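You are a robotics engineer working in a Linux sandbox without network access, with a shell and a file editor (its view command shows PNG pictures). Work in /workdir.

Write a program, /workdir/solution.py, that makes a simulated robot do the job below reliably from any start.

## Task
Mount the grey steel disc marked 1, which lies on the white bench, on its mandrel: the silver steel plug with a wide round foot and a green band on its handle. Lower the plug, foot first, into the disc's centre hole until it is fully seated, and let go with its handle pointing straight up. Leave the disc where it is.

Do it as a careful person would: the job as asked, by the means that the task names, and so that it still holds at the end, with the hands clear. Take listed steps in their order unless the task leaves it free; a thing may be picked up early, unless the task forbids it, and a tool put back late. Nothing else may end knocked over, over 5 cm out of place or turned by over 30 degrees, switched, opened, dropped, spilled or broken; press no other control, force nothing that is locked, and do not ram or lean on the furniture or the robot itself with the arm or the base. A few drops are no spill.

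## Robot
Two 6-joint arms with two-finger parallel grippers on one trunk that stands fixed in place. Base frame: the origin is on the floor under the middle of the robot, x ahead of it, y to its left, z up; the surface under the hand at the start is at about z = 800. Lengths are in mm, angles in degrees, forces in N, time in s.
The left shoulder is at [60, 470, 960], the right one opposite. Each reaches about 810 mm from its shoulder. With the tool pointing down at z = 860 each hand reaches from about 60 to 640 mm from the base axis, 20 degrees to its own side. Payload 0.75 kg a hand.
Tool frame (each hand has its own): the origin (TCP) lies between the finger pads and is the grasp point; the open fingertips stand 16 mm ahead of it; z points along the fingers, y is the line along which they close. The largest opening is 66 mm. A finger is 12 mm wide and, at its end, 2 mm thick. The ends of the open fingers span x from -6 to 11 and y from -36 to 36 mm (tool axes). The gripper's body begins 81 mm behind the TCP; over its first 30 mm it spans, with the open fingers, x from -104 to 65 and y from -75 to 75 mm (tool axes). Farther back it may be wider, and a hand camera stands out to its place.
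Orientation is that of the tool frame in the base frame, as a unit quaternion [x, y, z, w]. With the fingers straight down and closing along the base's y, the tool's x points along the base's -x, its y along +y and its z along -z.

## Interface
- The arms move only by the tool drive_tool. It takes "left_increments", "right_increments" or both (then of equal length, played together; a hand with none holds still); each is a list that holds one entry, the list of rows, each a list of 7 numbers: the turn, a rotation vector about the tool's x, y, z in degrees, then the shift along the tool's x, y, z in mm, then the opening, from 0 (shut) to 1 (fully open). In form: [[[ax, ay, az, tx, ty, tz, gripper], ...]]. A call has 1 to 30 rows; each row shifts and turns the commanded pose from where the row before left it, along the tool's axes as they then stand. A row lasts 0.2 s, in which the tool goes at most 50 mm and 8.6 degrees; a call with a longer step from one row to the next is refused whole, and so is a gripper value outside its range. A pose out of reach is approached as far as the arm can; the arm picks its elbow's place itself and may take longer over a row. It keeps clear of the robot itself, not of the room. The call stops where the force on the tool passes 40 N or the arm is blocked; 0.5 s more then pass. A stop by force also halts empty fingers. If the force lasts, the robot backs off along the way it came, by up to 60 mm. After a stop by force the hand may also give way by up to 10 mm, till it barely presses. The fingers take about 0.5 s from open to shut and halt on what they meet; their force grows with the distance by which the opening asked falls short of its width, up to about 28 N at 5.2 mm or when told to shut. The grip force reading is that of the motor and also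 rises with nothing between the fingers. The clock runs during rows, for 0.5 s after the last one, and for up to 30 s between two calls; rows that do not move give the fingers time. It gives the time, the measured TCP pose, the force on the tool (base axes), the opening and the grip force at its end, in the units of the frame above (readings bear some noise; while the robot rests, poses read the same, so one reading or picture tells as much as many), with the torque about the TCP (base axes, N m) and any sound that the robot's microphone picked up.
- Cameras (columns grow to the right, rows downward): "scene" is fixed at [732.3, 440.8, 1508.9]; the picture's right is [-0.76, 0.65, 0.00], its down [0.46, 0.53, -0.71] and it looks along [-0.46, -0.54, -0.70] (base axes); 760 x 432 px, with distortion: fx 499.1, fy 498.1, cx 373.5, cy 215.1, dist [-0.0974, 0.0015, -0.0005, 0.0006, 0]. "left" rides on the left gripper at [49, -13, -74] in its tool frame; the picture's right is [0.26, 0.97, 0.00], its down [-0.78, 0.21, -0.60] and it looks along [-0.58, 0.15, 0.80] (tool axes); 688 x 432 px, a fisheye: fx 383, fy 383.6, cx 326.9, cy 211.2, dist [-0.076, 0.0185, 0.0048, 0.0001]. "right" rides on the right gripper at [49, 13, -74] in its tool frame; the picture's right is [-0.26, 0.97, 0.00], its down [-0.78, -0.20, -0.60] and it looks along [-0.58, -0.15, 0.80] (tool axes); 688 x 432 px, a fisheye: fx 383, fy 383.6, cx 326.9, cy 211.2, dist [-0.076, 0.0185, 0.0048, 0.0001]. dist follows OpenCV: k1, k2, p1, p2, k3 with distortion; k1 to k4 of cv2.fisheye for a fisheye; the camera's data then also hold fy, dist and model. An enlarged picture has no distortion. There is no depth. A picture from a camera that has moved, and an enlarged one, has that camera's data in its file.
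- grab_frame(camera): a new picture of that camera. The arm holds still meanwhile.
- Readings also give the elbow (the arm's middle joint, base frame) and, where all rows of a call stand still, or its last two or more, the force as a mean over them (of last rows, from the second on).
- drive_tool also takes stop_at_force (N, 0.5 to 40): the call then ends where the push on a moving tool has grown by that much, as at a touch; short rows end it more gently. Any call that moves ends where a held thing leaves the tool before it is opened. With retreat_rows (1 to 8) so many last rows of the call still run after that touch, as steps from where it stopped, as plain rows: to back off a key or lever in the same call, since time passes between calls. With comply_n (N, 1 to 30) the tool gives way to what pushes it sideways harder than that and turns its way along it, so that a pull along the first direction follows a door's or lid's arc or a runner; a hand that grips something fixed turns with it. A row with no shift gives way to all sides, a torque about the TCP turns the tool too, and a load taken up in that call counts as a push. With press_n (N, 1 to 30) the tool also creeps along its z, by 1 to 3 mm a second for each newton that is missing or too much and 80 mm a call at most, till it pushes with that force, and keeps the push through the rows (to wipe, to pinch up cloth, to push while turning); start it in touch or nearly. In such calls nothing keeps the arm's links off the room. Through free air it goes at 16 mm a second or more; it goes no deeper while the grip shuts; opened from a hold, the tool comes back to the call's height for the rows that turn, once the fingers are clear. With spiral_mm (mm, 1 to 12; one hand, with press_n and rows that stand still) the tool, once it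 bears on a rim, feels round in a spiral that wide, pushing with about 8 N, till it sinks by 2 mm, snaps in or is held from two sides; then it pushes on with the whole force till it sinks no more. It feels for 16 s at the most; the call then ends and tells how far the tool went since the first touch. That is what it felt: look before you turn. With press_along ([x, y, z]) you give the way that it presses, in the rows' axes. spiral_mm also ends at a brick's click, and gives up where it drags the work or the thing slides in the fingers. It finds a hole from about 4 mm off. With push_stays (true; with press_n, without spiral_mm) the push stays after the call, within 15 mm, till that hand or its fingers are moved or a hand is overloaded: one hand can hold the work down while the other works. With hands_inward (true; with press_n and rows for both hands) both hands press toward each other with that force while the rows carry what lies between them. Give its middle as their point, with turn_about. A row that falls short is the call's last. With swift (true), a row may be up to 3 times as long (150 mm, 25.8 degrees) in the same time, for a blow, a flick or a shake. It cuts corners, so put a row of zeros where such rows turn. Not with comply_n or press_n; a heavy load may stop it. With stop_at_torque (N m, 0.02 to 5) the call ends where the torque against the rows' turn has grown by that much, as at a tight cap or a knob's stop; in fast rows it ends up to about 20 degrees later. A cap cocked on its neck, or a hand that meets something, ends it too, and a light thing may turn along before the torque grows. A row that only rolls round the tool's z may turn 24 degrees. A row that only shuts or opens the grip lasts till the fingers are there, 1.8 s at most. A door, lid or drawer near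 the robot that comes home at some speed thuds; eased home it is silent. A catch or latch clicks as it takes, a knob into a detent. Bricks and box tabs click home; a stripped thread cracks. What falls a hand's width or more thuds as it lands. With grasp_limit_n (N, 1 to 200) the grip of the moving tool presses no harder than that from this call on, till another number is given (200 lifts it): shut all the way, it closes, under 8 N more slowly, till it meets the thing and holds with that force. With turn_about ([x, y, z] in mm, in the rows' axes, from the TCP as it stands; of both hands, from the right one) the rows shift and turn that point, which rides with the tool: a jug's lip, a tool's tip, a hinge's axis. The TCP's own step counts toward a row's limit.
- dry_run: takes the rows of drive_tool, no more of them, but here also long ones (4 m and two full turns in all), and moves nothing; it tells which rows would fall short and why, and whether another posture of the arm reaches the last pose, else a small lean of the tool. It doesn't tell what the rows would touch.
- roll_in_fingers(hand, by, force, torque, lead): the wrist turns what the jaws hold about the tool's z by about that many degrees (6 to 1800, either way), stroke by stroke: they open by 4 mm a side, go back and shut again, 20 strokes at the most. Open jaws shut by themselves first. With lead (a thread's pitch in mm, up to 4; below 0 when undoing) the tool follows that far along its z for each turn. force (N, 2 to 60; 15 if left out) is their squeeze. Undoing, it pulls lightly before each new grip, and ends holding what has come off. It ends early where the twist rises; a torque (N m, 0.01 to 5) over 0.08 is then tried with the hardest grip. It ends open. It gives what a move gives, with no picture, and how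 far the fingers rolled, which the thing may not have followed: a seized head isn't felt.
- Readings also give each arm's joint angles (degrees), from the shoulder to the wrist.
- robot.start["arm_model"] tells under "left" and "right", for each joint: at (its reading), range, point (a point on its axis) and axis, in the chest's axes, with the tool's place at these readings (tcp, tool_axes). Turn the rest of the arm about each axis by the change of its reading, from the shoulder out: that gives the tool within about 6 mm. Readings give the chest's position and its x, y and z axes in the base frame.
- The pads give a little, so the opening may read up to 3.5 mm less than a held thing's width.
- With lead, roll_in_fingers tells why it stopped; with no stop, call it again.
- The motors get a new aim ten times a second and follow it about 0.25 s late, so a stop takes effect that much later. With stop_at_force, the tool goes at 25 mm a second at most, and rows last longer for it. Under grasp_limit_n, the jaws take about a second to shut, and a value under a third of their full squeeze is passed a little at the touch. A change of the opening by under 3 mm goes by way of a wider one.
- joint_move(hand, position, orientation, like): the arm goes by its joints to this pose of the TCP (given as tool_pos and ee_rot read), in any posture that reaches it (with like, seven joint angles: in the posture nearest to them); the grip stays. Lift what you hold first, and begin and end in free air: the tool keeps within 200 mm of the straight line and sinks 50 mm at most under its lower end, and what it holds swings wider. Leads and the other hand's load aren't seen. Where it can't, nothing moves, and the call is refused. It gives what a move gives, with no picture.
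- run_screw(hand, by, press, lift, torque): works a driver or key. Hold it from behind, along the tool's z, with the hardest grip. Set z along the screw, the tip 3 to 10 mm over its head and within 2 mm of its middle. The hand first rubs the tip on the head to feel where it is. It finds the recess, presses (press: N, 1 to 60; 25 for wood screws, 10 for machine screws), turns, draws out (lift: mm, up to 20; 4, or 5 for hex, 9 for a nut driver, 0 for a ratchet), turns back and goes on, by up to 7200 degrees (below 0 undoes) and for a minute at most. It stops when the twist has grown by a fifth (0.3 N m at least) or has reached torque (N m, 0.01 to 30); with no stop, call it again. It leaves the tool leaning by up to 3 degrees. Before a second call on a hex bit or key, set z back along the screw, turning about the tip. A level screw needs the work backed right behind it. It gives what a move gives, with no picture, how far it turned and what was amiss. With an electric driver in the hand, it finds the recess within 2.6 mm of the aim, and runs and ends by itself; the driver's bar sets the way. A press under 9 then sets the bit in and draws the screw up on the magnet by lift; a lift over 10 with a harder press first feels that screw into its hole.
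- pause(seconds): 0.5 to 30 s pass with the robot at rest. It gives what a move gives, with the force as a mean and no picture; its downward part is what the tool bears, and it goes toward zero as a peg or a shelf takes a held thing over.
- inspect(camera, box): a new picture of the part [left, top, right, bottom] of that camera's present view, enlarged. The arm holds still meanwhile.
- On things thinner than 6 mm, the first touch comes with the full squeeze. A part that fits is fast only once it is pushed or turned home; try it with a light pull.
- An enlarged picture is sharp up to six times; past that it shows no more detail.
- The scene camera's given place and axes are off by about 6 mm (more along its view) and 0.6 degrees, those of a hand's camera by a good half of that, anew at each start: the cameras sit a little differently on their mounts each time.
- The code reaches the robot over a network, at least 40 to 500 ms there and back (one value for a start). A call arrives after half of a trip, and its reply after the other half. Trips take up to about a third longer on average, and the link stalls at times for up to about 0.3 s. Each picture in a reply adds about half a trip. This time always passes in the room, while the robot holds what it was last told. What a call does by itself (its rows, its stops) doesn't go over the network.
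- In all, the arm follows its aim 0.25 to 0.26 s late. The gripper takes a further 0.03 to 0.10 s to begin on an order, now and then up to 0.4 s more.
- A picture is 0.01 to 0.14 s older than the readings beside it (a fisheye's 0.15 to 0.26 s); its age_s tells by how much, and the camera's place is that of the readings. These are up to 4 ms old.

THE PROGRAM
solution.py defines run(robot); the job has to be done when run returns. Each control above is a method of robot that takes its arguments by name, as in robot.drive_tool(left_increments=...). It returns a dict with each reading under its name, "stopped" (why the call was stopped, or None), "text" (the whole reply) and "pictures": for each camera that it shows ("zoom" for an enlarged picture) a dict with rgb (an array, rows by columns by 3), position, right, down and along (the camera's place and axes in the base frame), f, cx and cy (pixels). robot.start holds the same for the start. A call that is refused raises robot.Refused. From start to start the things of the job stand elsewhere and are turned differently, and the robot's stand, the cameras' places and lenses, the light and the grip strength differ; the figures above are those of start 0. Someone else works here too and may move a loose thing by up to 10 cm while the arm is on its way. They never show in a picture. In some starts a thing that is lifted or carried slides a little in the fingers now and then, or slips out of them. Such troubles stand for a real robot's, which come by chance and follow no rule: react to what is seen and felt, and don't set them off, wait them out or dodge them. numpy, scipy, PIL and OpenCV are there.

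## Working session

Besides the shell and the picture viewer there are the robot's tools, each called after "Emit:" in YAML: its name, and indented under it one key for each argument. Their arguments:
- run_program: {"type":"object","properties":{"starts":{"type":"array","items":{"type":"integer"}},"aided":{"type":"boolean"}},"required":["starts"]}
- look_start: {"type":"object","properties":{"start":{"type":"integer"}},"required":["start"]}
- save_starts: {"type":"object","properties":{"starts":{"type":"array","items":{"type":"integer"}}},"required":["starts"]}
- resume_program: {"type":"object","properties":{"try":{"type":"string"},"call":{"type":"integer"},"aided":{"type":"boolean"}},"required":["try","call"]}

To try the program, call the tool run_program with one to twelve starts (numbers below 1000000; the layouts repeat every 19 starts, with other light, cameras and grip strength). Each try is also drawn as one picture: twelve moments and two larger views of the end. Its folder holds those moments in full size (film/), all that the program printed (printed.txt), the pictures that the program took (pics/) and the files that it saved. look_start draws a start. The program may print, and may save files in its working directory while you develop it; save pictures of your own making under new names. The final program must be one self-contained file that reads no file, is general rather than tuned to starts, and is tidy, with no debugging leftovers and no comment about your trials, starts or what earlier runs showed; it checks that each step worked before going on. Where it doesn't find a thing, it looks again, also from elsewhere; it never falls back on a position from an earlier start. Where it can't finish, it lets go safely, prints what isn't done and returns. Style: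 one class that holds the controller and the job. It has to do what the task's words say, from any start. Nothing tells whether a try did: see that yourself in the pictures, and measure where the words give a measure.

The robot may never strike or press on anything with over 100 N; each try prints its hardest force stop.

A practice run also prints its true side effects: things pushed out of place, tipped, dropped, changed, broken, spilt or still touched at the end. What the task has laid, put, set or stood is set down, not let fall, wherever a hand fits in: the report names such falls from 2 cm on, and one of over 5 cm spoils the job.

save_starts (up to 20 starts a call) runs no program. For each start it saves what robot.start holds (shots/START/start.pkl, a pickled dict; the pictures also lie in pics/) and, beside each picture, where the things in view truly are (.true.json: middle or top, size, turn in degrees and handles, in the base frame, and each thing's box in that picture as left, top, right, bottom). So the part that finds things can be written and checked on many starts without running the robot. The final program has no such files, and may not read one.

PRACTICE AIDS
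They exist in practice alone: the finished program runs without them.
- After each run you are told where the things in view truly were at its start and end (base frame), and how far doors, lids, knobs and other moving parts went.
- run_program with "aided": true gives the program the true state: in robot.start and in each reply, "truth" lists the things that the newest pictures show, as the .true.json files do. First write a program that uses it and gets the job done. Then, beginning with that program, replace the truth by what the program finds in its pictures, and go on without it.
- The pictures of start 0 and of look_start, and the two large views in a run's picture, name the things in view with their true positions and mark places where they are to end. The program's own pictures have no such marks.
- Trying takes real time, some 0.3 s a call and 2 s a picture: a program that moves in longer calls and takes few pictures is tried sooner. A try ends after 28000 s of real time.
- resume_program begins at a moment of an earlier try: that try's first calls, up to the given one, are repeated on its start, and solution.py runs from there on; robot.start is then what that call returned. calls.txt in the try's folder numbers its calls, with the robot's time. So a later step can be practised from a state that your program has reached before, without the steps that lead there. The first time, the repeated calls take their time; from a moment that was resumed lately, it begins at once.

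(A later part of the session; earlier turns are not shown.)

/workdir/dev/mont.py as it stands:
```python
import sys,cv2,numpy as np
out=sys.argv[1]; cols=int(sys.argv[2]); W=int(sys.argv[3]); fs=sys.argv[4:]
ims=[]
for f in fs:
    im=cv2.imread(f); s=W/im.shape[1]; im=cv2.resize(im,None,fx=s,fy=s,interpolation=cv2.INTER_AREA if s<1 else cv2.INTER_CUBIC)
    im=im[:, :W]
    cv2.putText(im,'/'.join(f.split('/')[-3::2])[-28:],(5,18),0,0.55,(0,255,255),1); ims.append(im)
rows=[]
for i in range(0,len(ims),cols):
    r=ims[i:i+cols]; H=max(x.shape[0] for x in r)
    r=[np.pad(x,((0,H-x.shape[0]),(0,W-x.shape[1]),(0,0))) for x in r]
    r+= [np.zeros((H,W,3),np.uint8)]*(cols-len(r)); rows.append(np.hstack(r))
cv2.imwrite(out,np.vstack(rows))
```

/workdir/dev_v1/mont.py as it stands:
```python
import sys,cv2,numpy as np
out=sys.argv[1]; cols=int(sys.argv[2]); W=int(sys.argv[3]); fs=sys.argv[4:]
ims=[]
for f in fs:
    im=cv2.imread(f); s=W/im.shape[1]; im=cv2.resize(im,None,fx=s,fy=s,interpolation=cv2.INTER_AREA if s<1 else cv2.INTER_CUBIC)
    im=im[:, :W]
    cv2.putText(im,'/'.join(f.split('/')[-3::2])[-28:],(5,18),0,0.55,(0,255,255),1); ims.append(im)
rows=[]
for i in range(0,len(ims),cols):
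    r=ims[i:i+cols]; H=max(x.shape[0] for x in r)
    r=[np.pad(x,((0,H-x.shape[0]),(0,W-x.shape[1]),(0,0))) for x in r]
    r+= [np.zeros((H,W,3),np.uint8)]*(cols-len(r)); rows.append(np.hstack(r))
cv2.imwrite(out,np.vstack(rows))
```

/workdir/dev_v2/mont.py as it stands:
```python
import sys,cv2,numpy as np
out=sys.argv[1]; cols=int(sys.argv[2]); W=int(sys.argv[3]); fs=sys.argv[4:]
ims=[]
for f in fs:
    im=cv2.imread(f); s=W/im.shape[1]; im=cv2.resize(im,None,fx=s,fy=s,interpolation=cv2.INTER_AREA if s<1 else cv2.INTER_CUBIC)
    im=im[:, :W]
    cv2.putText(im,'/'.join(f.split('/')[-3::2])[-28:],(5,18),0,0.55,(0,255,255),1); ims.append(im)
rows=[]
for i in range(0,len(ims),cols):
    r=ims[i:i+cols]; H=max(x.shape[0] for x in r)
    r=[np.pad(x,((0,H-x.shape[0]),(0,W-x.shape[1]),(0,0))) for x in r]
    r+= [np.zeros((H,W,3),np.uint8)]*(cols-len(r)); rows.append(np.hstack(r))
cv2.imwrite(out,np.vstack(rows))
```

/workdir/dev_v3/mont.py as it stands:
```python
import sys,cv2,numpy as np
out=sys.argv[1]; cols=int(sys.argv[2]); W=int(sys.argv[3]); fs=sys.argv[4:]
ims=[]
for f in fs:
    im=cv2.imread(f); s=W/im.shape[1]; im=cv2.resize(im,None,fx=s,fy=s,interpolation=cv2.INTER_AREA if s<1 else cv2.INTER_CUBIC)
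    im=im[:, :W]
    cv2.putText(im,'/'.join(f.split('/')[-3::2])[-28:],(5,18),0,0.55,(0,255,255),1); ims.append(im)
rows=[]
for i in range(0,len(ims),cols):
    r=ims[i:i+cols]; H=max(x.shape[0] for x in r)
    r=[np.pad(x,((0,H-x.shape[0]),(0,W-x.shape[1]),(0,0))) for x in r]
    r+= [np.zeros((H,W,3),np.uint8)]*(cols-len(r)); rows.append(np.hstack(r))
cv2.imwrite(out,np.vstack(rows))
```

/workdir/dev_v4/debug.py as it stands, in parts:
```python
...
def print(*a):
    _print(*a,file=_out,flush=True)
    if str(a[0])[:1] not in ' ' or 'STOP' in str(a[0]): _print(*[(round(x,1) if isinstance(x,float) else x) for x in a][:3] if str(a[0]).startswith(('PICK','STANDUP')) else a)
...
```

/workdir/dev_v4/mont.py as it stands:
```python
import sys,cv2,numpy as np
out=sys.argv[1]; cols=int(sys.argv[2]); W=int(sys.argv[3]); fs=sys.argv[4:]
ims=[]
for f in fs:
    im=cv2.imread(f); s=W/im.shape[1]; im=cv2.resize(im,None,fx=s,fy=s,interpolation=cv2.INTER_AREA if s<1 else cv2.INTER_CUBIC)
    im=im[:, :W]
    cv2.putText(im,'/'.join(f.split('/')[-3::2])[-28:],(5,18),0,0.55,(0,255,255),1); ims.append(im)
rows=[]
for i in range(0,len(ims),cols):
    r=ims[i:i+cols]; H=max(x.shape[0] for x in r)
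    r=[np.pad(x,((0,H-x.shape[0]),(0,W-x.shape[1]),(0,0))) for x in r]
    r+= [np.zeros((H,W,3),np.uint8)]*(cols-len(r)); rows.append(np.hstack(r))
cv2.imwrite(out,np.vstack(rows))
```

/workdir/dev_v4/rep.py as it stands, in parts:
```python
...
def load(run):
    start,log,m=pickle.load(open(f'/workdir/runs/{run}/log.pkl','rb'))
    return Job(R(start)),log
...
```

```bash
cd /workdir; awk '/TOPPLE/{f=1} f' runs/020_start10/dbg.txt | head -90 | cut -c1-230
```

```text
TOPPLE 1 [-1.   0.2  0. ]
 c36 t=62.3 mv l [354.6   5.9 893.1] d=31 err [ 1.2 -0.9  4.1] [-0.2 -0.3  0. ] lead [ 0.  -3.8 -1.   0.8 -0.7 -0.9] q3,5=101,15 F[-0.2, 0.2, -18.1] w23.4 
 c37 t=63.6 mv l [354.6   5.9 893.1] d=4 err [-2.3  1.   0. ] [-0.   0.1 -0.6] lead [-0.  -0.8 -0.7 -1.2 -0.4  1.3] q3,5=102,15 F[1.1, -3.5, -0.1] w23.4 
   plug v13_c38.jpg (array([355.1,  11.4, 830.7]), array([0.3, 0.3]), '155/0.93') bore=[355.0, 9.0, 888.0]/0 stee=[509.0, 85.0, 809.0]/0 cpu 0.2 
      hold [43.5  4.8 44.7] [-38.2   0.2]
 c39 t=68.4 mv l [484.2  72.5 893.3] d=147 err [-0.8  0.1 -1. ] [ 0.2  0.  -0.4] lead [-0.1 -1.1 -1.2 -0.3 -0.4  0.3] q3,5=93,19 F[-14.8, 13.2, -5.5] w23.4 
   plug v14_c40.jpg (array([485.1,  78.4, 830.2]), array([-0.2, -0.5]), '146/0.87') bore=[485.0, 77.0, 888.0]/0 stee=[509.0, 85.0, 809.0]/0 cpu 0.2 
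      hold [43.5  4.8 44.5] [-38.2  -0.1]
 c41 t=72.4 mv l [483.6  73.1 850.2] d=42 err [ 6.7 -7.  29.9] [-2.2 -2.5  0.5] lead [-0.   1.1  0.7 -0.1 -0.6  0.3] q3,5=93,13 F[-3.0, 0.5, 16.7] w23.3 T
 c42 grip left 1.0 65.5 0.1 [486.2  70.  861.2] twist [ 1.5 -1.5 -1.4] 2.1
 c43 t=77.1 mv l [486.2  70.  980. ] d=119 err [0.5 0.  1.3] [-0.  -0.3  0. ] lead [-0.  -2.4 -0.9  0.4  0.1 -0.4] q3,5=86,31 F[-0.9, 1.1, -9.7] w65.5 
   TEXT chest axes: [[1.0, 0.0, 0.0001], [0.0, 1.0, 0.0001], [-0.0001, -0.0001, 1.0]]
 c44 t=80.7 mv l [538.7  60.7 980. ] d=53 err [ -87.5   76.8 -105.1] [21.8 25.8 -1.2] lead [-0.   2.2  0.  -0.9  4.2 -1.2] q3,5=18,122 F[-6.3, 4.4, 10.2] w0.0 
 c45 t=84.3 mv l [538.7  60.7 925.9] d=127 err [-91.5  73.5 -51.1] [22.1 25.9 -1.1] lead [-0.3  2.3  0.  -0.8  4.  -0.9] q3,5=18,122 F[-2.9, 1.5, 11.0] w0.0 
 c46 t=87.1 mv l [435.5  80.2 915.9] d=69 err [ 6.8 -8.  14.4] [-4.4 -5.4  0.9] lead [-0.4  1.  -3.8  1.4  7.2 -1.9] q3,5=71,62 F[16.5, -17.5, 0.5] w0.0 T
 c47 t=89.5 mv l [407.7 108.3 980. ] d=71 err [ 0.1 -3.7  9.9] [-4.1 -5.2  0.6] lead [-0.7  1.7 -5.1  2.1  7.8 -2.7] q3,5=86,57 F[11.6, -11.6, 0.5] w0.0 
 c48 grip left 1.0 65.6 0.1 [407.1 104.3 989.9] twist [ 1.5 -1.5 -1.4] 2.1
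Trouble: toppled.
   plug v15_c51.jpg (array([494.7,  71.2, 814. ]), array([-0.7, -0.5]), '162/0.87') bore=[491.0, 71.0, 876.0]/0 stee=[509.0, 85.0, 809.0]/0 cpu 0.1 
 c52 t=97.8 mv l [415.3 171.3 960. ] d=74 err [-3.2 -1.3  5.1] [-3.1 -4.   0.5] lead [-0.7  1.5 -4.8  0.9  8.4 -1.9] q3,5=97,54 F[13.2, -11.9, 1.2] w65.6 
   plug v16_c53.jpg (array([495.5,  76.5, 819.8]), array([-0.4, -0.9]), '135/0.85') bore=[491.0, 71.0, 876.0]/0 stee=[509.0, 85.0, 809.0]/0 cpu 0.3 
   disc v16_c53.jpg [(array([514.2,  90.7, 801.6]), array([-0.6, -0.6]), '176/0.84')] 
      REL [-18.5 -14.   18.2] [ 0.2 -0.3]
   plug v16_c53.jpg (array([495.5,  76.5, 819.8]), array([-0.4, -0.9]), '135/0.85') bore=[491.0, 71.0, 876.0]/0 stee=[509.0, 85.0, 809.0]/0 cpu 0.3 
The foot is 18.6 mm above the bottom, 23.2 mm off centre, leaning 0.4 degrees.
PICK left 42.0 (62.0,) (array([495.5,  76.5, 819.8]), array([-0., -0.,  1.]))
 c54 t=101.6 mv l [389.  169.5 980. ] d=28 err [ 1.  -4.2  7.6] [-4.8 -5.7 -1.7] lead [-1.1 -0.1 -4.4  8.3  9.6 -9.3] q3,5=123,14 F[10.8, -9.9, 0.9] w65.6 
   plug v17_c55.jpg (array([489.8,  69.7, 817.7]), array([-0.4, -0.5]), '154/0.83') bore=[491.0, 71.0, 876.0]/0 stee=[509.0, 85.0, 809.0]/0 cpu 0.4 
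 c56 t=104.8 mv l [447.2 107.5 942.9] d=93 err [ 4.6 -7.  16. ] [-4.4 -5.1 -1.7] lead [-0.5  1.3 -3.1  5.5  7.4 -5.9] q3,5=105,14 F[-10.8, 10.3, -0.6] w65.6 
   plug v18_c57.jpg (array([490.6,  71.3, 818.2]), array([-0.4, -0.4]), '152/0.85') bore=[491.0, 71.0, 876.0]/0 stee=[509.0, 85.0, 809.0]/0 cpu 0.3 
 c58 t=108.5 mv l [490.2  70.9 880.2] d=92 err [ 11.8 -11.8  23.4] [-5.1 -5.6 -1.8] lead [-0.5  0.7 -1.4  5.5  7.1 -6. ] q3,5=92,10 F[-12.2, 11.7, 0.9] w65.6 
   plug v19_c59.jpg (array([490.4,  72.1, 818. ]), array([-0.3, -0.4]), '113/0.88') bore=[491.0, 71.0, 876.0]/0 stee=[509.0, 85.0, 809.0]/0 cpu 0.1 
 c60 t=111.2 mv l [490.1  71.7 880. ] d=29 err [ 13.3 -11.   19.4] [-4.4 -5.2 -1.3] lead [-0.6  0.6 -1.   6.9  6.2 -7.4] q3,5=92,11 F[-7.5, 8.4, 2.8] w65.6 
   plug v20_c61.jpg (array([490.6,  72.3, 817.8]), array([-0.3, -0.4]), '117/0.87') bore=[491.0, 71.0, 876.0]/0 stee=[509.0, 85.0, 809.0]/0 cpu 0.2 
 c62 t=113.4 mv l [490.2  71.9 879.8] d=26 err [  9.3 -10.7  14.8] [-3.6 -4.5 -2.6] lead [-0.2  0.6 -0.3  3.7  5.9 -3.9] q3,5=92,12 F[-0.5, 2.0, 4.4] w65.6 
 c63 grip left 0.0 20.1 26.5 [498.8  60.2 894.8] twist [ 1.5 -1.5 -1.4] 2.1
HANDOVER
   disc v21_c64.jpg [(array([512.4,  83.4, 792.3]), array([-0.4, -0.1]), '162/0.65')] 
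   PLACE ('left', array([490.6,  72.3, 817.8])) [350.  45. 800.] [514, 591]
 c65 t=117.6 mv l [499.2  60.7 908. ] d=13 err [10.1 -5.8 33.9] [-4.9 -5.8  0.8] lead [ -0.6  -2.1  -2.2  11.2   6.  -11.5] q3,5=92,7 F[16.5, -15.6, -11.2] w20.1 
   plug v22_c66.jpg (array([508.1,  59.5, 865.1]), array([-3.6,  6.6]), '123/0.88') bore=[506.0, 66.0, 923.0]/8 stee=[509.0, 85.0, 809.0]/0 cpu 0.1 
      hold [65.6  0.8 40.3] [-42.6   3.4]
   TEXT chest axes: [[1.0, 0.0, -0.0001], [0.0, 1.0, 0.0], [0.0001, 0.0, 1.0]]
 c67 t=120.0 mv l [433.7  38.3 906.6] d=85 err [54.4  6.8 49.7] [-9.  -6.5  1.8] lead [ 4.4 -3.5  3.1 -1.7  6.5 -0.6] q3,5=97,2 F[16.4, -15.2, -11.6] w20.1 
   plug v23_c68.jpg (array([491.8,  47.5, 878.8]), array([-6.6,  8.6]), '123/0.88') bore=[488.0, 57.0, 937.0]/11 stee=[509.0, 85.0, 809.0]/0 cpu 0.1 
      hold [66.3  1.1 40.2] [-42.7   3.3]
 c69 t=124.7 mv l [352.3  30.1 907.1] d=145 err [55.2 -2.1 42.3] [-9.5 -6.8  3.9] lead [ 4.3 -4.   2.5 -9.7  8.7  8.5] q3,5=108,-5 F[9.3, -12.4, -15.2] w19.9 
   plug v24_c70.jpg (array([410.3,  36.2, 870.9]), array([-4.5,  4.5]), '112/0.85') bore=[409.0, 42.0, 930.0]/6 stee=[509.0, 85.0, 809.0]/0 cpu 0.3 
      hold [70.8  1.6 35. ] [-46.1   2.8]
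 c71 t=128.4 mv l [352.1  30.4 908.5] d=69 err [54.7 -2.3 48.6] [-10.2  -6.5   5.6] lead [ 4.2 -3.9  3.1 -4.7  8.3  3.4] q3,5=111,-13 F[7.6, -11.4, -9.3] w19.8 
   plug v25_c72.jpg (array([412.6,  28.9, 878.6]), array([-6.9,  9.8]), '119/0.90') bore=[409.0, 40.0, 937.0]/12 stee=[509.0, 85.0, 809.0]/0 cpu 0.2 
      hold [70.7  1.3 34.8] [-46.1   2.9]
 c73 t=132.0 mv l [352.7  30.5 908.4] d=73 err [56.8 -3.4 36.7] [-8.6 -6.3  4.1] lead [ 4.3 -2.2  3.8 -5.   7.7  3.9] q3,5=110,-12 F[-4.2, 7.3, -2.4] w20.0 
   plug v26_c74.jpg (array([413.6,  31.5, 866.2]), array([-5.7,  6.9]), '115/0.89') bore=[411.0, 40.0, 925.0]/9 stee=[509.0, 85.0, 809.0]/0 cpu 0.2 
      hold [71.9  1.2 33.3] [-47.1   2.7]
 c75 t=135.5 mv l [352.7  30.8 908.9] d=68 err [55.4 -2.4 44.6] [-9.9 -6.6  5.2] lead [ 4.1 -4.6  3.3 -5.1  8.6  3.7] q3,5=112,-16 F[11.5, -13.6, -14.9] w20.0 
   plug v27_c76.jpg (array([414. ,  29.4, 874.7]), array([-6.9,  9.5]), '109/0.85') bore=[411.0, 41.0, 933.0]/12 stee=[509.0, 85.0, 809.0]/0 cpu 0.3 
      hold [71.7  1.5 33.1] [-47.1   2.7]
 c77 t=139.0 mv l [352.5  30.7 908.7] d=71 err [54.7 -2.9 46.2] [-9.8 -7.2  3.7] lead [ 4.2 -4.4  3.2 -3.4  8.7  2.4] q3,5=112,-16 F[9.0, -13.3, -14.1] w20.0 
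   plug v28_c78.jpg (array([413.8,  29. , 876. ]), array([-7.4,  9.3]), '111/0.87') bore=[410.0, 40.0, 935.0]/12 stee=[509.0, 85.0, 809.0]/0 cpu 0.3 
      hold [71.9  1.4 33. ] [-47.2   2.7]
 c79 t=142.5 mv l [352.5  30.8 908.8] d=72 err [54.7 -2.3 48.2] [-10.2  -7.    5.1] lead [ 4.  -4.2  3.1 -4.9  8.9  3.7] q3,5=112,-17 F[10.1, -12.3, -13.8] w20.0 
   plug v29_c80.jpg (array([413.5,  29.3, 877.9]), array([-7.2,  9.6]), '110/0.87') bore=[410.0, 41.0, 936.0]/12 stee=[509.0, 85.0, 809.0]/0 cpu 0.4 
      hold [72.4  1.6 32.6] [-47.4   2.7]
 c81 t=148.9 mv l [417.2  15.2 866. ] d=92 err [64.9 -1.3 48. ] [-8.9 -6.4  4.6] lead [ 4.  -2.1  5.4 -3.6  5.3  1.5] q3,5=98,-15 F[-13.6, 15.2, -3.4] w20.0 T
 c82 grip left 1.0 65.9 0.0 [483.8  11.9 918.4] twist [ 1.5 -1.5 -1.4] 2.1
 c83 t=153.4 mv l [483.8  11.9 980. ] d=62 err [49.4 24.2 60.6] [-9.8 -6.8  5.4] lead [ 4.  -1.6  1.9 -3.8  7.6  1.3] q3,5=92,-14 F[-1.7, 1.2, -9.9] w65.9 
PICK left 42.0 (62.0,) (array([486.6,  15.8, 834.8]), array([-0.1,  0.2,  1. ]))
 c84 t=156.0 mv l [373.2 139.9 980. ] d=200 err [39.2  7.3 28.2] [-10.   -6.7   5.1] lead [ 3.9 -2.7 -0.6 -3.5 12.9  0.4] q3,5=125,-7 F[10.2, -9.7, -3.6] w65.9 
   plug v30_c85.jpg (array([477.7,  21. , 814.7]), array([-0.3, -0.6]), '100/0.87') bore=[485.0, 27.0, 876.0]/0 stee=[509.0, 85.0, 809.0]/0 cpu 0.6 
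 c86 t=159.6 mv l [438.3  61.4 940.1] d=113 err [50.6  9.2 41.1] [-8.9 -5.6  3.9] lead [ 4.5  0.9  1.4 -1.2  7.2 -1.4] q3,5=94,16 F[-10.2, 11.6, -0.4] w65.9 
   plug v31_c87.jpg (array([483.9,  28.7, 816.4]), array([-0.4, -0.5]), '80/0.94') bore=[485.0, 27.0, 876.0]/0 stee=[509.0, 85.0, 809.0]/0 cpu 0.3 
 c88 t=163.5 mv l [483.4  28.2 878.4] d=111 err [60.9  4.3 51.9] [-9.1 -6.4  3.1] lead [ 4.4 -0.1  4.9 -2.2  5.2 -0.6] q3,5=78,15 F[-15.0, 13.8, -0.3] w65.9 
   plug v32_c89.jpg None bore=[485.0, 27.0, 876.0]/0 stee=[509.0, 85.0, 809.0]/0 cpu 0.7 [(44, 0.26), (49, 0.28)]
   plug v33_c90.jpg None bore=[485.0, 27.0, 876.0]/0 stee=[509.0, 85.0, 809.0]/0 cpu 0.6 [(39, 0.25), (40, 0.26)]
Trouble: the plug is not where it was.
   plug v34_c92.jpg None bore=[485.0, 27.0, 876.0]/0 stee=[509.0, 85.0, 809.0]/0 cpu 0.6 [(89, 0.48), (89, 0.48)]
   plug v35_c93.jpg None bore=[485.0, 27.0, 876.0]/0 stee=[509.0, 85.0, 809.0]/0 cpu 0.6 [(90, 0.58), (104, 0.62)]
 c94 t=170.2 mv l [544.3  32.5 980. ] d=50 err [45.  29.4 64.3] [-9.7 -6.5  5.8] lead [ 4.6  0.   0.4 -3.9  6.9  0.6] q3,5=73,16 F[-3.6, 0.9, -9.0] w65.9 
 c95 t=174.2 mv l [ 300.1  390.  1070.2] d=438 err [  7.6  10.5 -26.3] [-9.5 -6.2  5.5] lead [ 8.4  3.9 -9.5 -7.9 13.1  3.7] q3,5=118,79 F[11.0, -3.7, 4.3] w65.9 
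   plug v36_c97.jpg (array([489. ,  28.6, 816.4]), array([-0.7, -0.5]), '157/0.84') bore=[485.0, 27.0, 876.0]/0 stee=[509.0, 85.0, 809.0]/0 cpu 0.1 
PICK left 42.0 (62.0,) (array([489. ,  28.6, 816.4]), array([-0., -0.,  1.]))
 c98 t=178.3 mv l [388.1 129.4 980. ] d=290 err [39.8  8.5 26.4] [-9.1 -6.   3.5] lead [ 4.3  0.9 -1.8 -0.5 10.5 -2.6] q3,5=114,13 F[-9.1, 9.0, 0.4] w65.9 
   plug v37_c99.jpg (array([481.8,  26.8, 816.4]), array([-0.5, -0.5]), '160/0.90') bore=[485.0, 27.0, 876.0]/0 stee=[509.0, 85.0, 809.0]/0 cpu 0.4 
 c100 t=181.7 mv l [441.6  66.9 941.6] d=97 err [49.9  9.8 40.5] [-9.1 -5.8  3.7] lead [ 4.5  0.9  1.  -1.9  7.8 -0.8] q3,5=95,16 F[-10.2, 11.6, -2.0] w65.9 
   plug v38_c101.jpg (array([483.5,  28.8, 816. ]), array([-0.4, -0.6]), '76/0.92') bore=[485.0, 27.0, 876.0]/0 stee=[509.0, 85.0, 809.0]/0 cpu 0.3 
 c102 t=185.8 mv l [483.   28.2 878. ] d=115 err [59.7  3.  52. ] [-9.1 -6.2  2.8] lead [ 4.2 -0.   5.  -2.6  5.1 -0.2] q3,5=78,16 F[-16.3, 14.8, -0.7] w65.9 
   plug v39_c103.jpg None bore=[485.0, 27.0, 876.0]/0 stee=[509.0, 85.0, 809.0]/0 cpu 0.6 [(41, 0.22), (46, 0.27)]
   plug v40_c104.jpg None bore=[485.0, 27.0, 876.0]/0 stee=[509.0, 85.0, 809.0]/0 cpu 0.7 [(33, 0.21), (41, 0.27)]
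Trouble: the plug is not where it was.
```

```bash
cd /workdir; python3 dev/mont.py /tmp/m.png 3 500 runs/020_start10/v2[6-9]*.jpg runs/020_start10/v3[0-7]*.jpg
```

```text
(no output)
```

View /tmp/m.png

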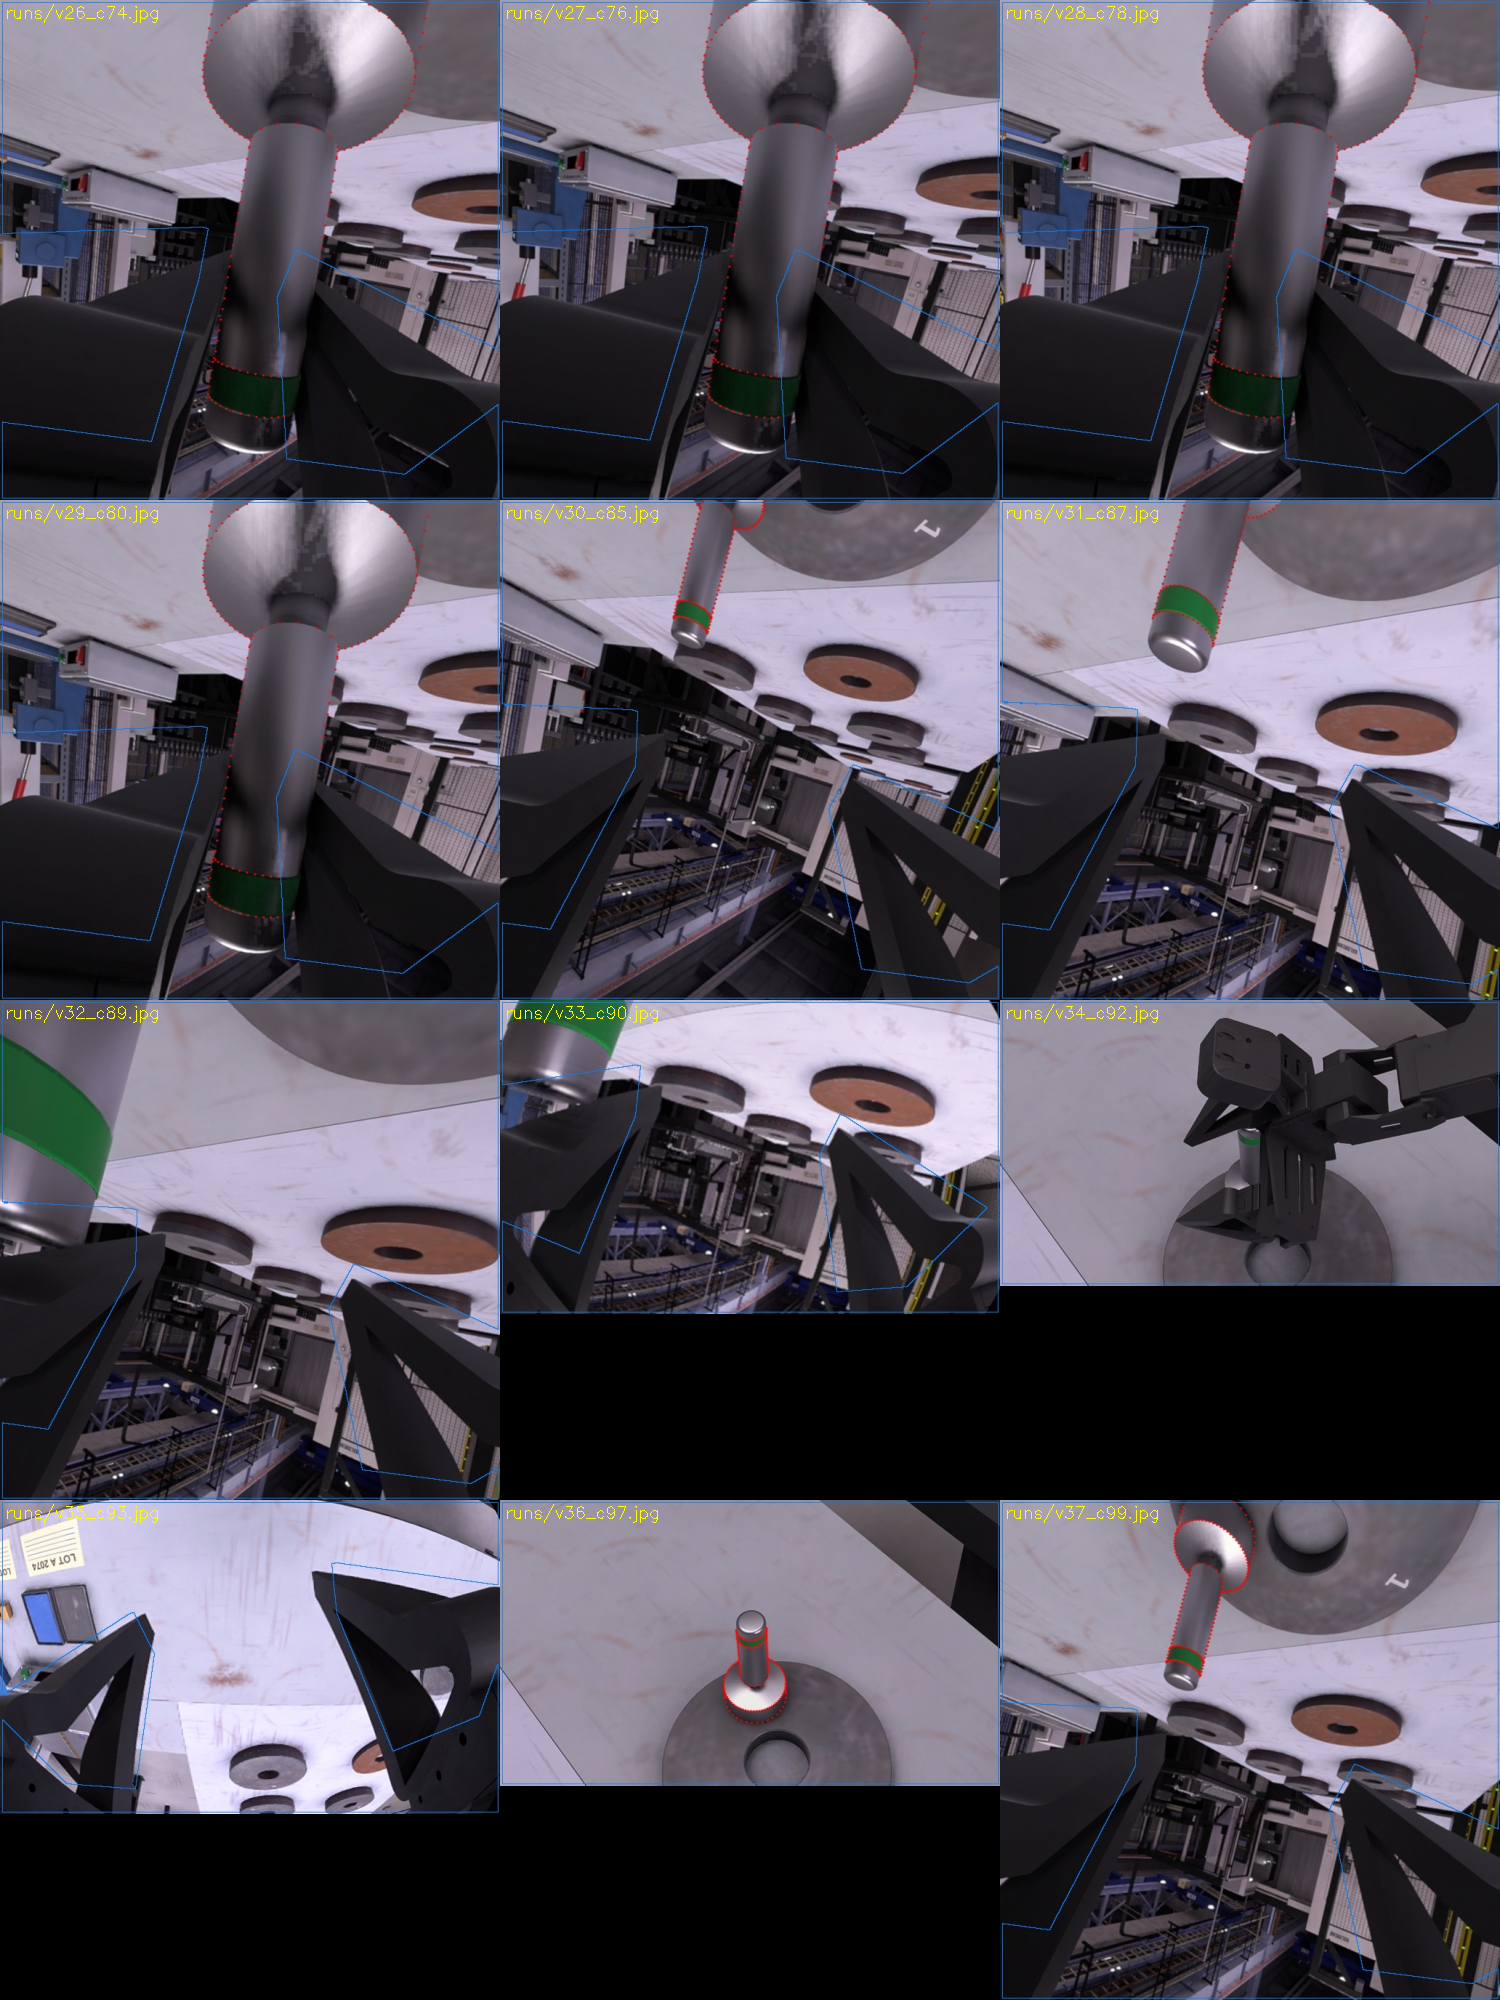

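```bash
cd /workdir/dev; python3 - <<'E'
import pickle
start,log,m=pickle.load(open('/workdir/runs/020_start10/log.pkl','rb'))
for c in (44,45,67):
    ctl,k,r,prev=log[c-1]
    print(c,ctl,r['stopped'],[x for x in r if x not in ('text','pictures')][:30]); print(r['text'][:900]); print('---')
E
grep -l "TEXT" /workdir/runs/*/dbg.txt
```

```text
44 drive_tool None ['stopped', 't', 'left_tool_pos', 'left_ee_rot', 'left_ft_force', 'left_wrist_torque', 'left_width', 'left_finger_force', 'left_joint angles', 'left_elbow', 'left hand out of reach, approached as far as the arm can', 'right_tool_pos', 'right_ee_rot', 'right_ft_force', 'right_wrist_torque', 'right_width', 'right_finger_force', 'right_joint angles', 'right_elbow', "left joints allow a turn about the tool's z of", 'chest position', 'chest axes', 'truth']
t: 80.7
left_tool_pos: [451.2, 137.5, 872.8]
left_ee_rot: [0.377, 0.9, 0.077, -0.204]
left_ft_force: [-6.3, 4.4, 10.2]
left_wrist_torque: [-0.72, -0.69, 0.02]
left_width: 0.0
left_finger_force: 20.7
left_joint angles: [40.8, 68.4, 0.0, 14.3, -1.4, 122.5, -5.1]
left_elbow: [287.1, 271.7, 1014.3]
left hand out of reach, approached as far as the arm can: row 13 (row 13: joint 2, 5 at its end (1 is at the shoulder); short by 23.0 mm and 7.0 degrees)
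right_tool_pos: [300.8, -390.6, 1072.9]
right_ee_rot: [-0.169, 0.985, -0.012, 0.022]
right_ft_force: [4.2, 2.5, 0.1]
right_wrist_torque: [0.04, -0.04, -0.04]
right_width: 65.6
right_finger_force: 0.0
right_joint angles: [19.7, -21.4, 0.0, 109.2, -1.8, 90.0, 0.2]
right_elbow: [11.0, -489.2, 1257.5]
left joints allow a turn about the tool's z of: [170.0, -180.0]
chest position: [-0.0, -0.1, 960.2]
chest axes: [[1.0, 0.0, 0.0001], [0.0, 1.0, 0.0001]
---
45 drive_tool None ['stopped', 't', 'left_tool_pos', 'left_ee_rot', 'left_ft_force', 'left_mean force', 'left_wrist_torque', 'left_width', 'left_finger_force', 'left_joint angles', 'left_elbow', 'right_tool_pos', 'right_ee_rot', 'right_ft_force', 'right_mean force', 'right_wrist_torque', 'right_width', 'right_finger_force', 'right_joint angles', 'right_elbow', "left joints allow a turn about the tool's z of", 'chest position', 'chest axes', 'truth']
t: 84.3
left_tool_pos: [447.2, 134.2, 872.7]
left_ee_rot: [0.377, 0.9, 0.079, -0.206]
left_ft_force: [-2.9, 1.5, 11.0]
left_mean force: [-4.11, 1.74, 11.21]
left_wrist_torque: [-0.66, -0.45, -0.08]
left_width: 0.0
left_finger_force: 22.1
left_joint angles: [41.3, 69.0, 0.0, 13.2, -1.2, 123.4, -4.6]
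left_elbow: [284.7, 268.0, 1012.5]
right_tool_pos: [300.7, -390.6, 1073.1]
right_ee_rot: [-0.169, 0.985, -0.012, 0.022]
right_ft_force: [3.3, 1.9, -1.0]
right_mean force: [3.41, 1.21, -0.05]
right_wrist_torque: [0.07, -0.04, -0.01]
right_width: 65.6
right_finger_force: 0.3
right_joint angles: [19.7, -21.4, 0.0, 109.2, -1.8, 90.0, 0.1]
right_elbow: [11.0, -489.2, 1257.5]
left joints allow a turn about the tool's z of: [170.0, -180.0]
chest position: [-0.0, -0.1, 960.2]
chest axes: [[1.0, 0.0, 0.0001], [0.0, 1.0, 0.0001], [-0.0001, -0.0001, 1.0]]
---
67 drive_tool None ['stopped', 't', 'left_tool_pos', 'left_ee_rot', 'left_ft_force', 'left_wrist_torque', 'left_width', 'left_finger_force', 'left_joint angles', 'left_elbow', 'left hand out of reach, approached as far as the arm can', 'right_tool_pos', 'right_ee_rot', 'right_ft_force', 'right_wrist_torque', 'right_width', 'right_finger_force', 'right_joint angles', 'right_elbow', "left joints allow a turn about the tool's z of", 'chest position', 'chest axes', 'truth']
t: 120.0
left_tool_pos: [488.1, 45.1, 954.2]
left_ee_rot: [0.37, 0.793, -0.164, 0.455]
left_ft_force: [16.4, -15.2, -11.6]
left_wrist_torque: [0.22, 0.27, 0.04]
left_width: 20.1
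left_finger_force: 27.1
left_joint angles: [44.8, 23.6, 0.0, 96.6, 2.0, 2.0, -7.3]
left_elbow: [186.2, 347.6, 1213.4]
left hand out of reach, approached as far as the arm can: row 4 (row 4: the arm can't take that pose from this posture; short by 4.0 mm and 1.0 degrees)
right_tool_pos: [300.2, -390.8, 1074.1]
right_ee_rot: [-0.169, 0.985, -0.012, 0.024]
right_ft_force: [1.6, 0.9, 0.2]
right_wrist_torque: [-0.01, 0.04, 0.02]
right_width: 65.6
right_finger_force: 0.1
right_joint angles: [19.7, -21.7, 0.0, 109.2, -1.8, 90.0, 0.1]
right_elbow: [6.1, -488.8, 1260.3]
left joints allow a turn about the tool's z of: [280.0, -240.0]
chest position: [0.2, 0.0, 960.2]
chest axes: [[1.0, 0.0, -0.0001], [0.0, 1.0, 0.0], [0.00
---
/workdir/runs/020_start10/dbg.txt
```

```bash
cd /workdir; awk '/TOPPLE/{f=1} f' runs/020_start0/dbg.txt | sed -n 14,50p | cut -c1-230; python3 dev/mont.py /tmp/m.png 3 500 runs/020_start0/v1[89]*.jpg runs/020_start0/v2[0-6]*.jpg
```

```text
 c48 t=94.0 mv l [427.2 166.4 980. ] d=43 err [ 0.5 -0.5 -1.2] [ 0.1 -0.   0.1] lead [ 0.1 -0.3 -0.6  0.   0.2  0.1] q3,5=81,72 F[-12.2, 11.4, -4.0] w0.0 
 c49 t=96.5 mv l [427.2 166.4 925. ] d=54 err [ 0.9 -0.8  1.3] [-0.1 -0.5 -0.2] lead [-0.  -0.1 -0.3  0.3  0.2 -0.2] q3,5=88,62 F[0.9, -0.5, 6.1] w0.0 
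 c50 t=100.1 mv l [530.7 184.  915. ] d=105 err [ 0.1 -0.5 -2.5] [ 0.1 -0.1 -0.2] lead [-0.1 -0.4 -0.7  0.2  0.4 -0.2] q3,5=63,72 F[-19.8, 10.9, -1.6] w0.0 T
 c51 t=102.8 mv l [488.1 209.5 980. ] d=84 err [ 1.8 -1.3 -1.4] [-0.1  0.  -0. ] lead [ 0.  -2.9  0.2 -0.1  0.1  0.3] q3,5=72,76 F[19.8, -11.3, 1.1] w0.0 
 c52 grip left 1.0 65.7 0.1 [489.6 208.6 978.8] twist [-3.9 -2.1  1.8] 3.6
Trouble: toppled.
   plug v18_c55.jpg (array([544.7, 170.4, 852.7]), array([53. ,  8.3]), '126/0.80') bore=[599.0, 171.0, 831.0]/110 stee=[467.0, 187.0, 809.0]/0 cpu 0.7 
STANDUP (array([544.7, 170.4, 852.7]), array([ 0.9,  0.1, -0.4]))
 c56 t=114.8 mv l [527.5 191.4 960. ] d=46 err [ 0.5  1.5 -1.9] [0.  0.3 0.1] lead [ 0.3 -0.4 -0.7 -0.4 -0.2  0.5] q3,5=79,56 F[-12.9, 10.8, -0.5] w65.7 
   plug v19_c57.jpg (array([542.1, 176.8, 845.2]), array([51.6, 11.5]), '123/0.85') bore=[599.0, 171.0, 831.0]/110 stee=[467.0, 187.0, 809.0]/0 cpu 0.6 
 c58 t=119.4 mv l [589.7 187.4 872.2] d=106 err [ 0.9  1.8 -0.3] [-0.1 -0.2 -0.1] lead [ 0.2 -0.1 -1.2 -0.1  0.5  0.3] q3,5=68,51 F[-4.7, 2.5, 3.7] w65.7 
   plug v20_c59.jpg None bore=[599.0, 171.0, 831.0]/110 stee=[467.0, 187.0, 809.0]/0 cpu 0.5 [(58, 0.31), (60, 0.37)]
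   plug v21_c60.jpg None bore=[599.0, 171.0, 831.0]/110 stee=[467.0, 187.0, 809.0]/0 cpu 0.7 [(68, 0.36), (77, 0.41)]
Trouble: the plug is not where it was.
   plug v22_c62.jpg None bore=[599.0, 171.0, 831.0]/110 stee=[467.0, 187.0, 809.0]/0 cpu 1.0 [(55, 0.69), (64, 0.51)]
   plug v23_c63.jpg None bore=[599.0, 171.0, 831.0]/110 stee=[467.0, 187.0, 809.0]/0 cpu 0.6 [(7, 0.12), (8, 0.14)]
 c64 t=128.5 mv l [546.4 212.6 980. ] d=119 err [ 0.3 -0.8  1.5] [-0.  -0.4 -0.2] lead [ 0.2 -2.7 -0.1  0.2  0.3 -0.2] q3,5=75,59 F[16.7, -10.2, -0.3] w65.7 
 c65 t=131.8 mv l [ 300.1  389.9 1070.1] d=317 err [-0.8  0.4 -0.6] [-0.1 -0.1 -0.2] lead [ 0.2 -1.2 -0.3  0.   0.3  0.1] q3,5=109,92 F[12.0, -4.2, 2.8] w65.7 
 c67 t=135.8 mv l [ 300.   60. 1080.] d=330 err [ 1.4 -1.3 -0.3] [ 0.1 -0.1 -0.2] lead [ 0.2 -0.7 -0.1  0.1 -0.3  0.5] q3,5=54,100 F[-10.5, 18.3, -10.5] w65.7 
   plug v24_c68.jpg None bore=[599.0, 171.0, 831.0]/110 stee=[467.0, 187.0, 809.0]/0 cpu 0.5 [(76, 0.41), (77, 0.41)]
   plug v25_c69.jpg (array([549. , 197.2, 835.4]), array([52.5,  7.5]), '76/0.55') bore=[599.0, 171.0, 831.0]/110 stee=[467.0, 187.0, 809.0]/0 cpu 0.7 
STANDUP (array([549. , 197.2, 835.4]), array([ 0.9,  0.1, -0.4]))
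 c70 t=141.9 mv l [530.3 216.5 960. ] d=303 err [-1.2 -3.7  4.9] [-0.3 -0.1 -0. ] lead [-0.2 -0.3  0.3 -0.4 -0.8  0.1] q3,5=83,54 F[-2.1, 0.6, 5.1] w65.7 
   plug v26_c71.jpg (array([543.6, 176.1, 844.7]), array([51.7, 11.4]), '124/0.83') bore=[599.0, 171.0, 831.0]/110 stee=[467.0, 187.0, 809.0]/0 cpu 0.6 
 c72 t=146.8 mv l [591.3 186.6 871.8] d=115 err [-1.   2.5  0.5] [0.3 0.2 0.1] lead [ 0.1 -0.1 -0.9 -0.  -0.1  0.2] q3,5=67,52 F[-16.6, 9.7, 2.6] w65.7 
   plug v27_c73.jpg None bore=[599.0, 171.0, 831.0]/110 stee=[467.0, 187.0, 809.0]/0 cpu 0.7 [(49, 0.27), (63, 0.39)]
   plug v28_c74.jpg None bore=[599.0, 171.0, 831.0]/110 stee=[467.0, 187.0, 809.0]/0 cpu 0.6 [(65, 0.35), (77, 0.42)]
Trouble: the plug is not where it was.
   plug v29_c76.jpg None bore=[599.0, 171.0, 831.0]/110 stee=[467.0, 187.0, 809.0]/0 cpu 1.2 [(87, 0.66), (93, 0.57)]
   plug v30_c77.jpg None bore=[599.0, 171.0, 831.0]/110 stee=[467.0, 187.0, 809.0]/0 cpu 0.6 [(10, 0.17), (10, 0.28)]
 c78 t=156.3 mv l [546.1 212.5 980. ] d=119 err [ 0.5 -0.  -0.8] [ 0.  -0.1 -0.1] lead [ 0.2 -2.7 -0.1  0.2  0.3 -0.3] q3,5=74,60 F[18.7, -10.6, -0.8] w65.7 
 c79 t=159.7 mv l [ 300.1  389.9 1070.1] d=317 err [ 0.8 -1.2  0.9] [0.  0.1 0. ] lead [-0.2 -1.6  0.5  0.1 -0.1 -0.5] q3,5=108,93 F[12.7, -4.8, 4.4] w65.7 
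 c81 t=163.6 mv l [ 300.   60. 1080.] d=329 err [ 0.1 -0.6 -2.4] [-0.1 -0.2 -0.2] lead [ 0.1 -0.  -1.4  0.1  0.8  0.4] q3,5=55,99 F[-10.4, 18.8, -11.1] w65.7 
   plug v31_c82.jpg None bore=[599.0, 171.0, 831.0]/110 stee=[467.0, 187.0, 809.0]/0 cpu 0.7 [(69, 0.37), (70, 0.37)]
   plug v32_c83.jpg None bore=[599.0, 171.0, 831.0]/110 stee=[467.0, 187.0, 809.0]/0 cpu 0.6 [(55, 0.38), (64, 0.45)]
 c84 t=169.7 mv l [ 300.1  389.9 1070.1] d=331 err [-0.5 -0.3 -2.1] [0.  0.2 0.2] lead [-0.2 -1.6 -0.  -0.1  0.3 -0.5] q3,5=109,92 F[12.4, -5.0, 4.1] w65.7 
 c85 t=173.1 mv r [ 300.  -60. 1080.] d=332 err [-0.7 -1.3 -4.9] [-0.2  0.1 -0.4] lead [-0.   0.3 -2.2  0.1  1.1 -0. ] q3,5=52,103 F[-11.1, -20.5, -12.2] w65.6 
```

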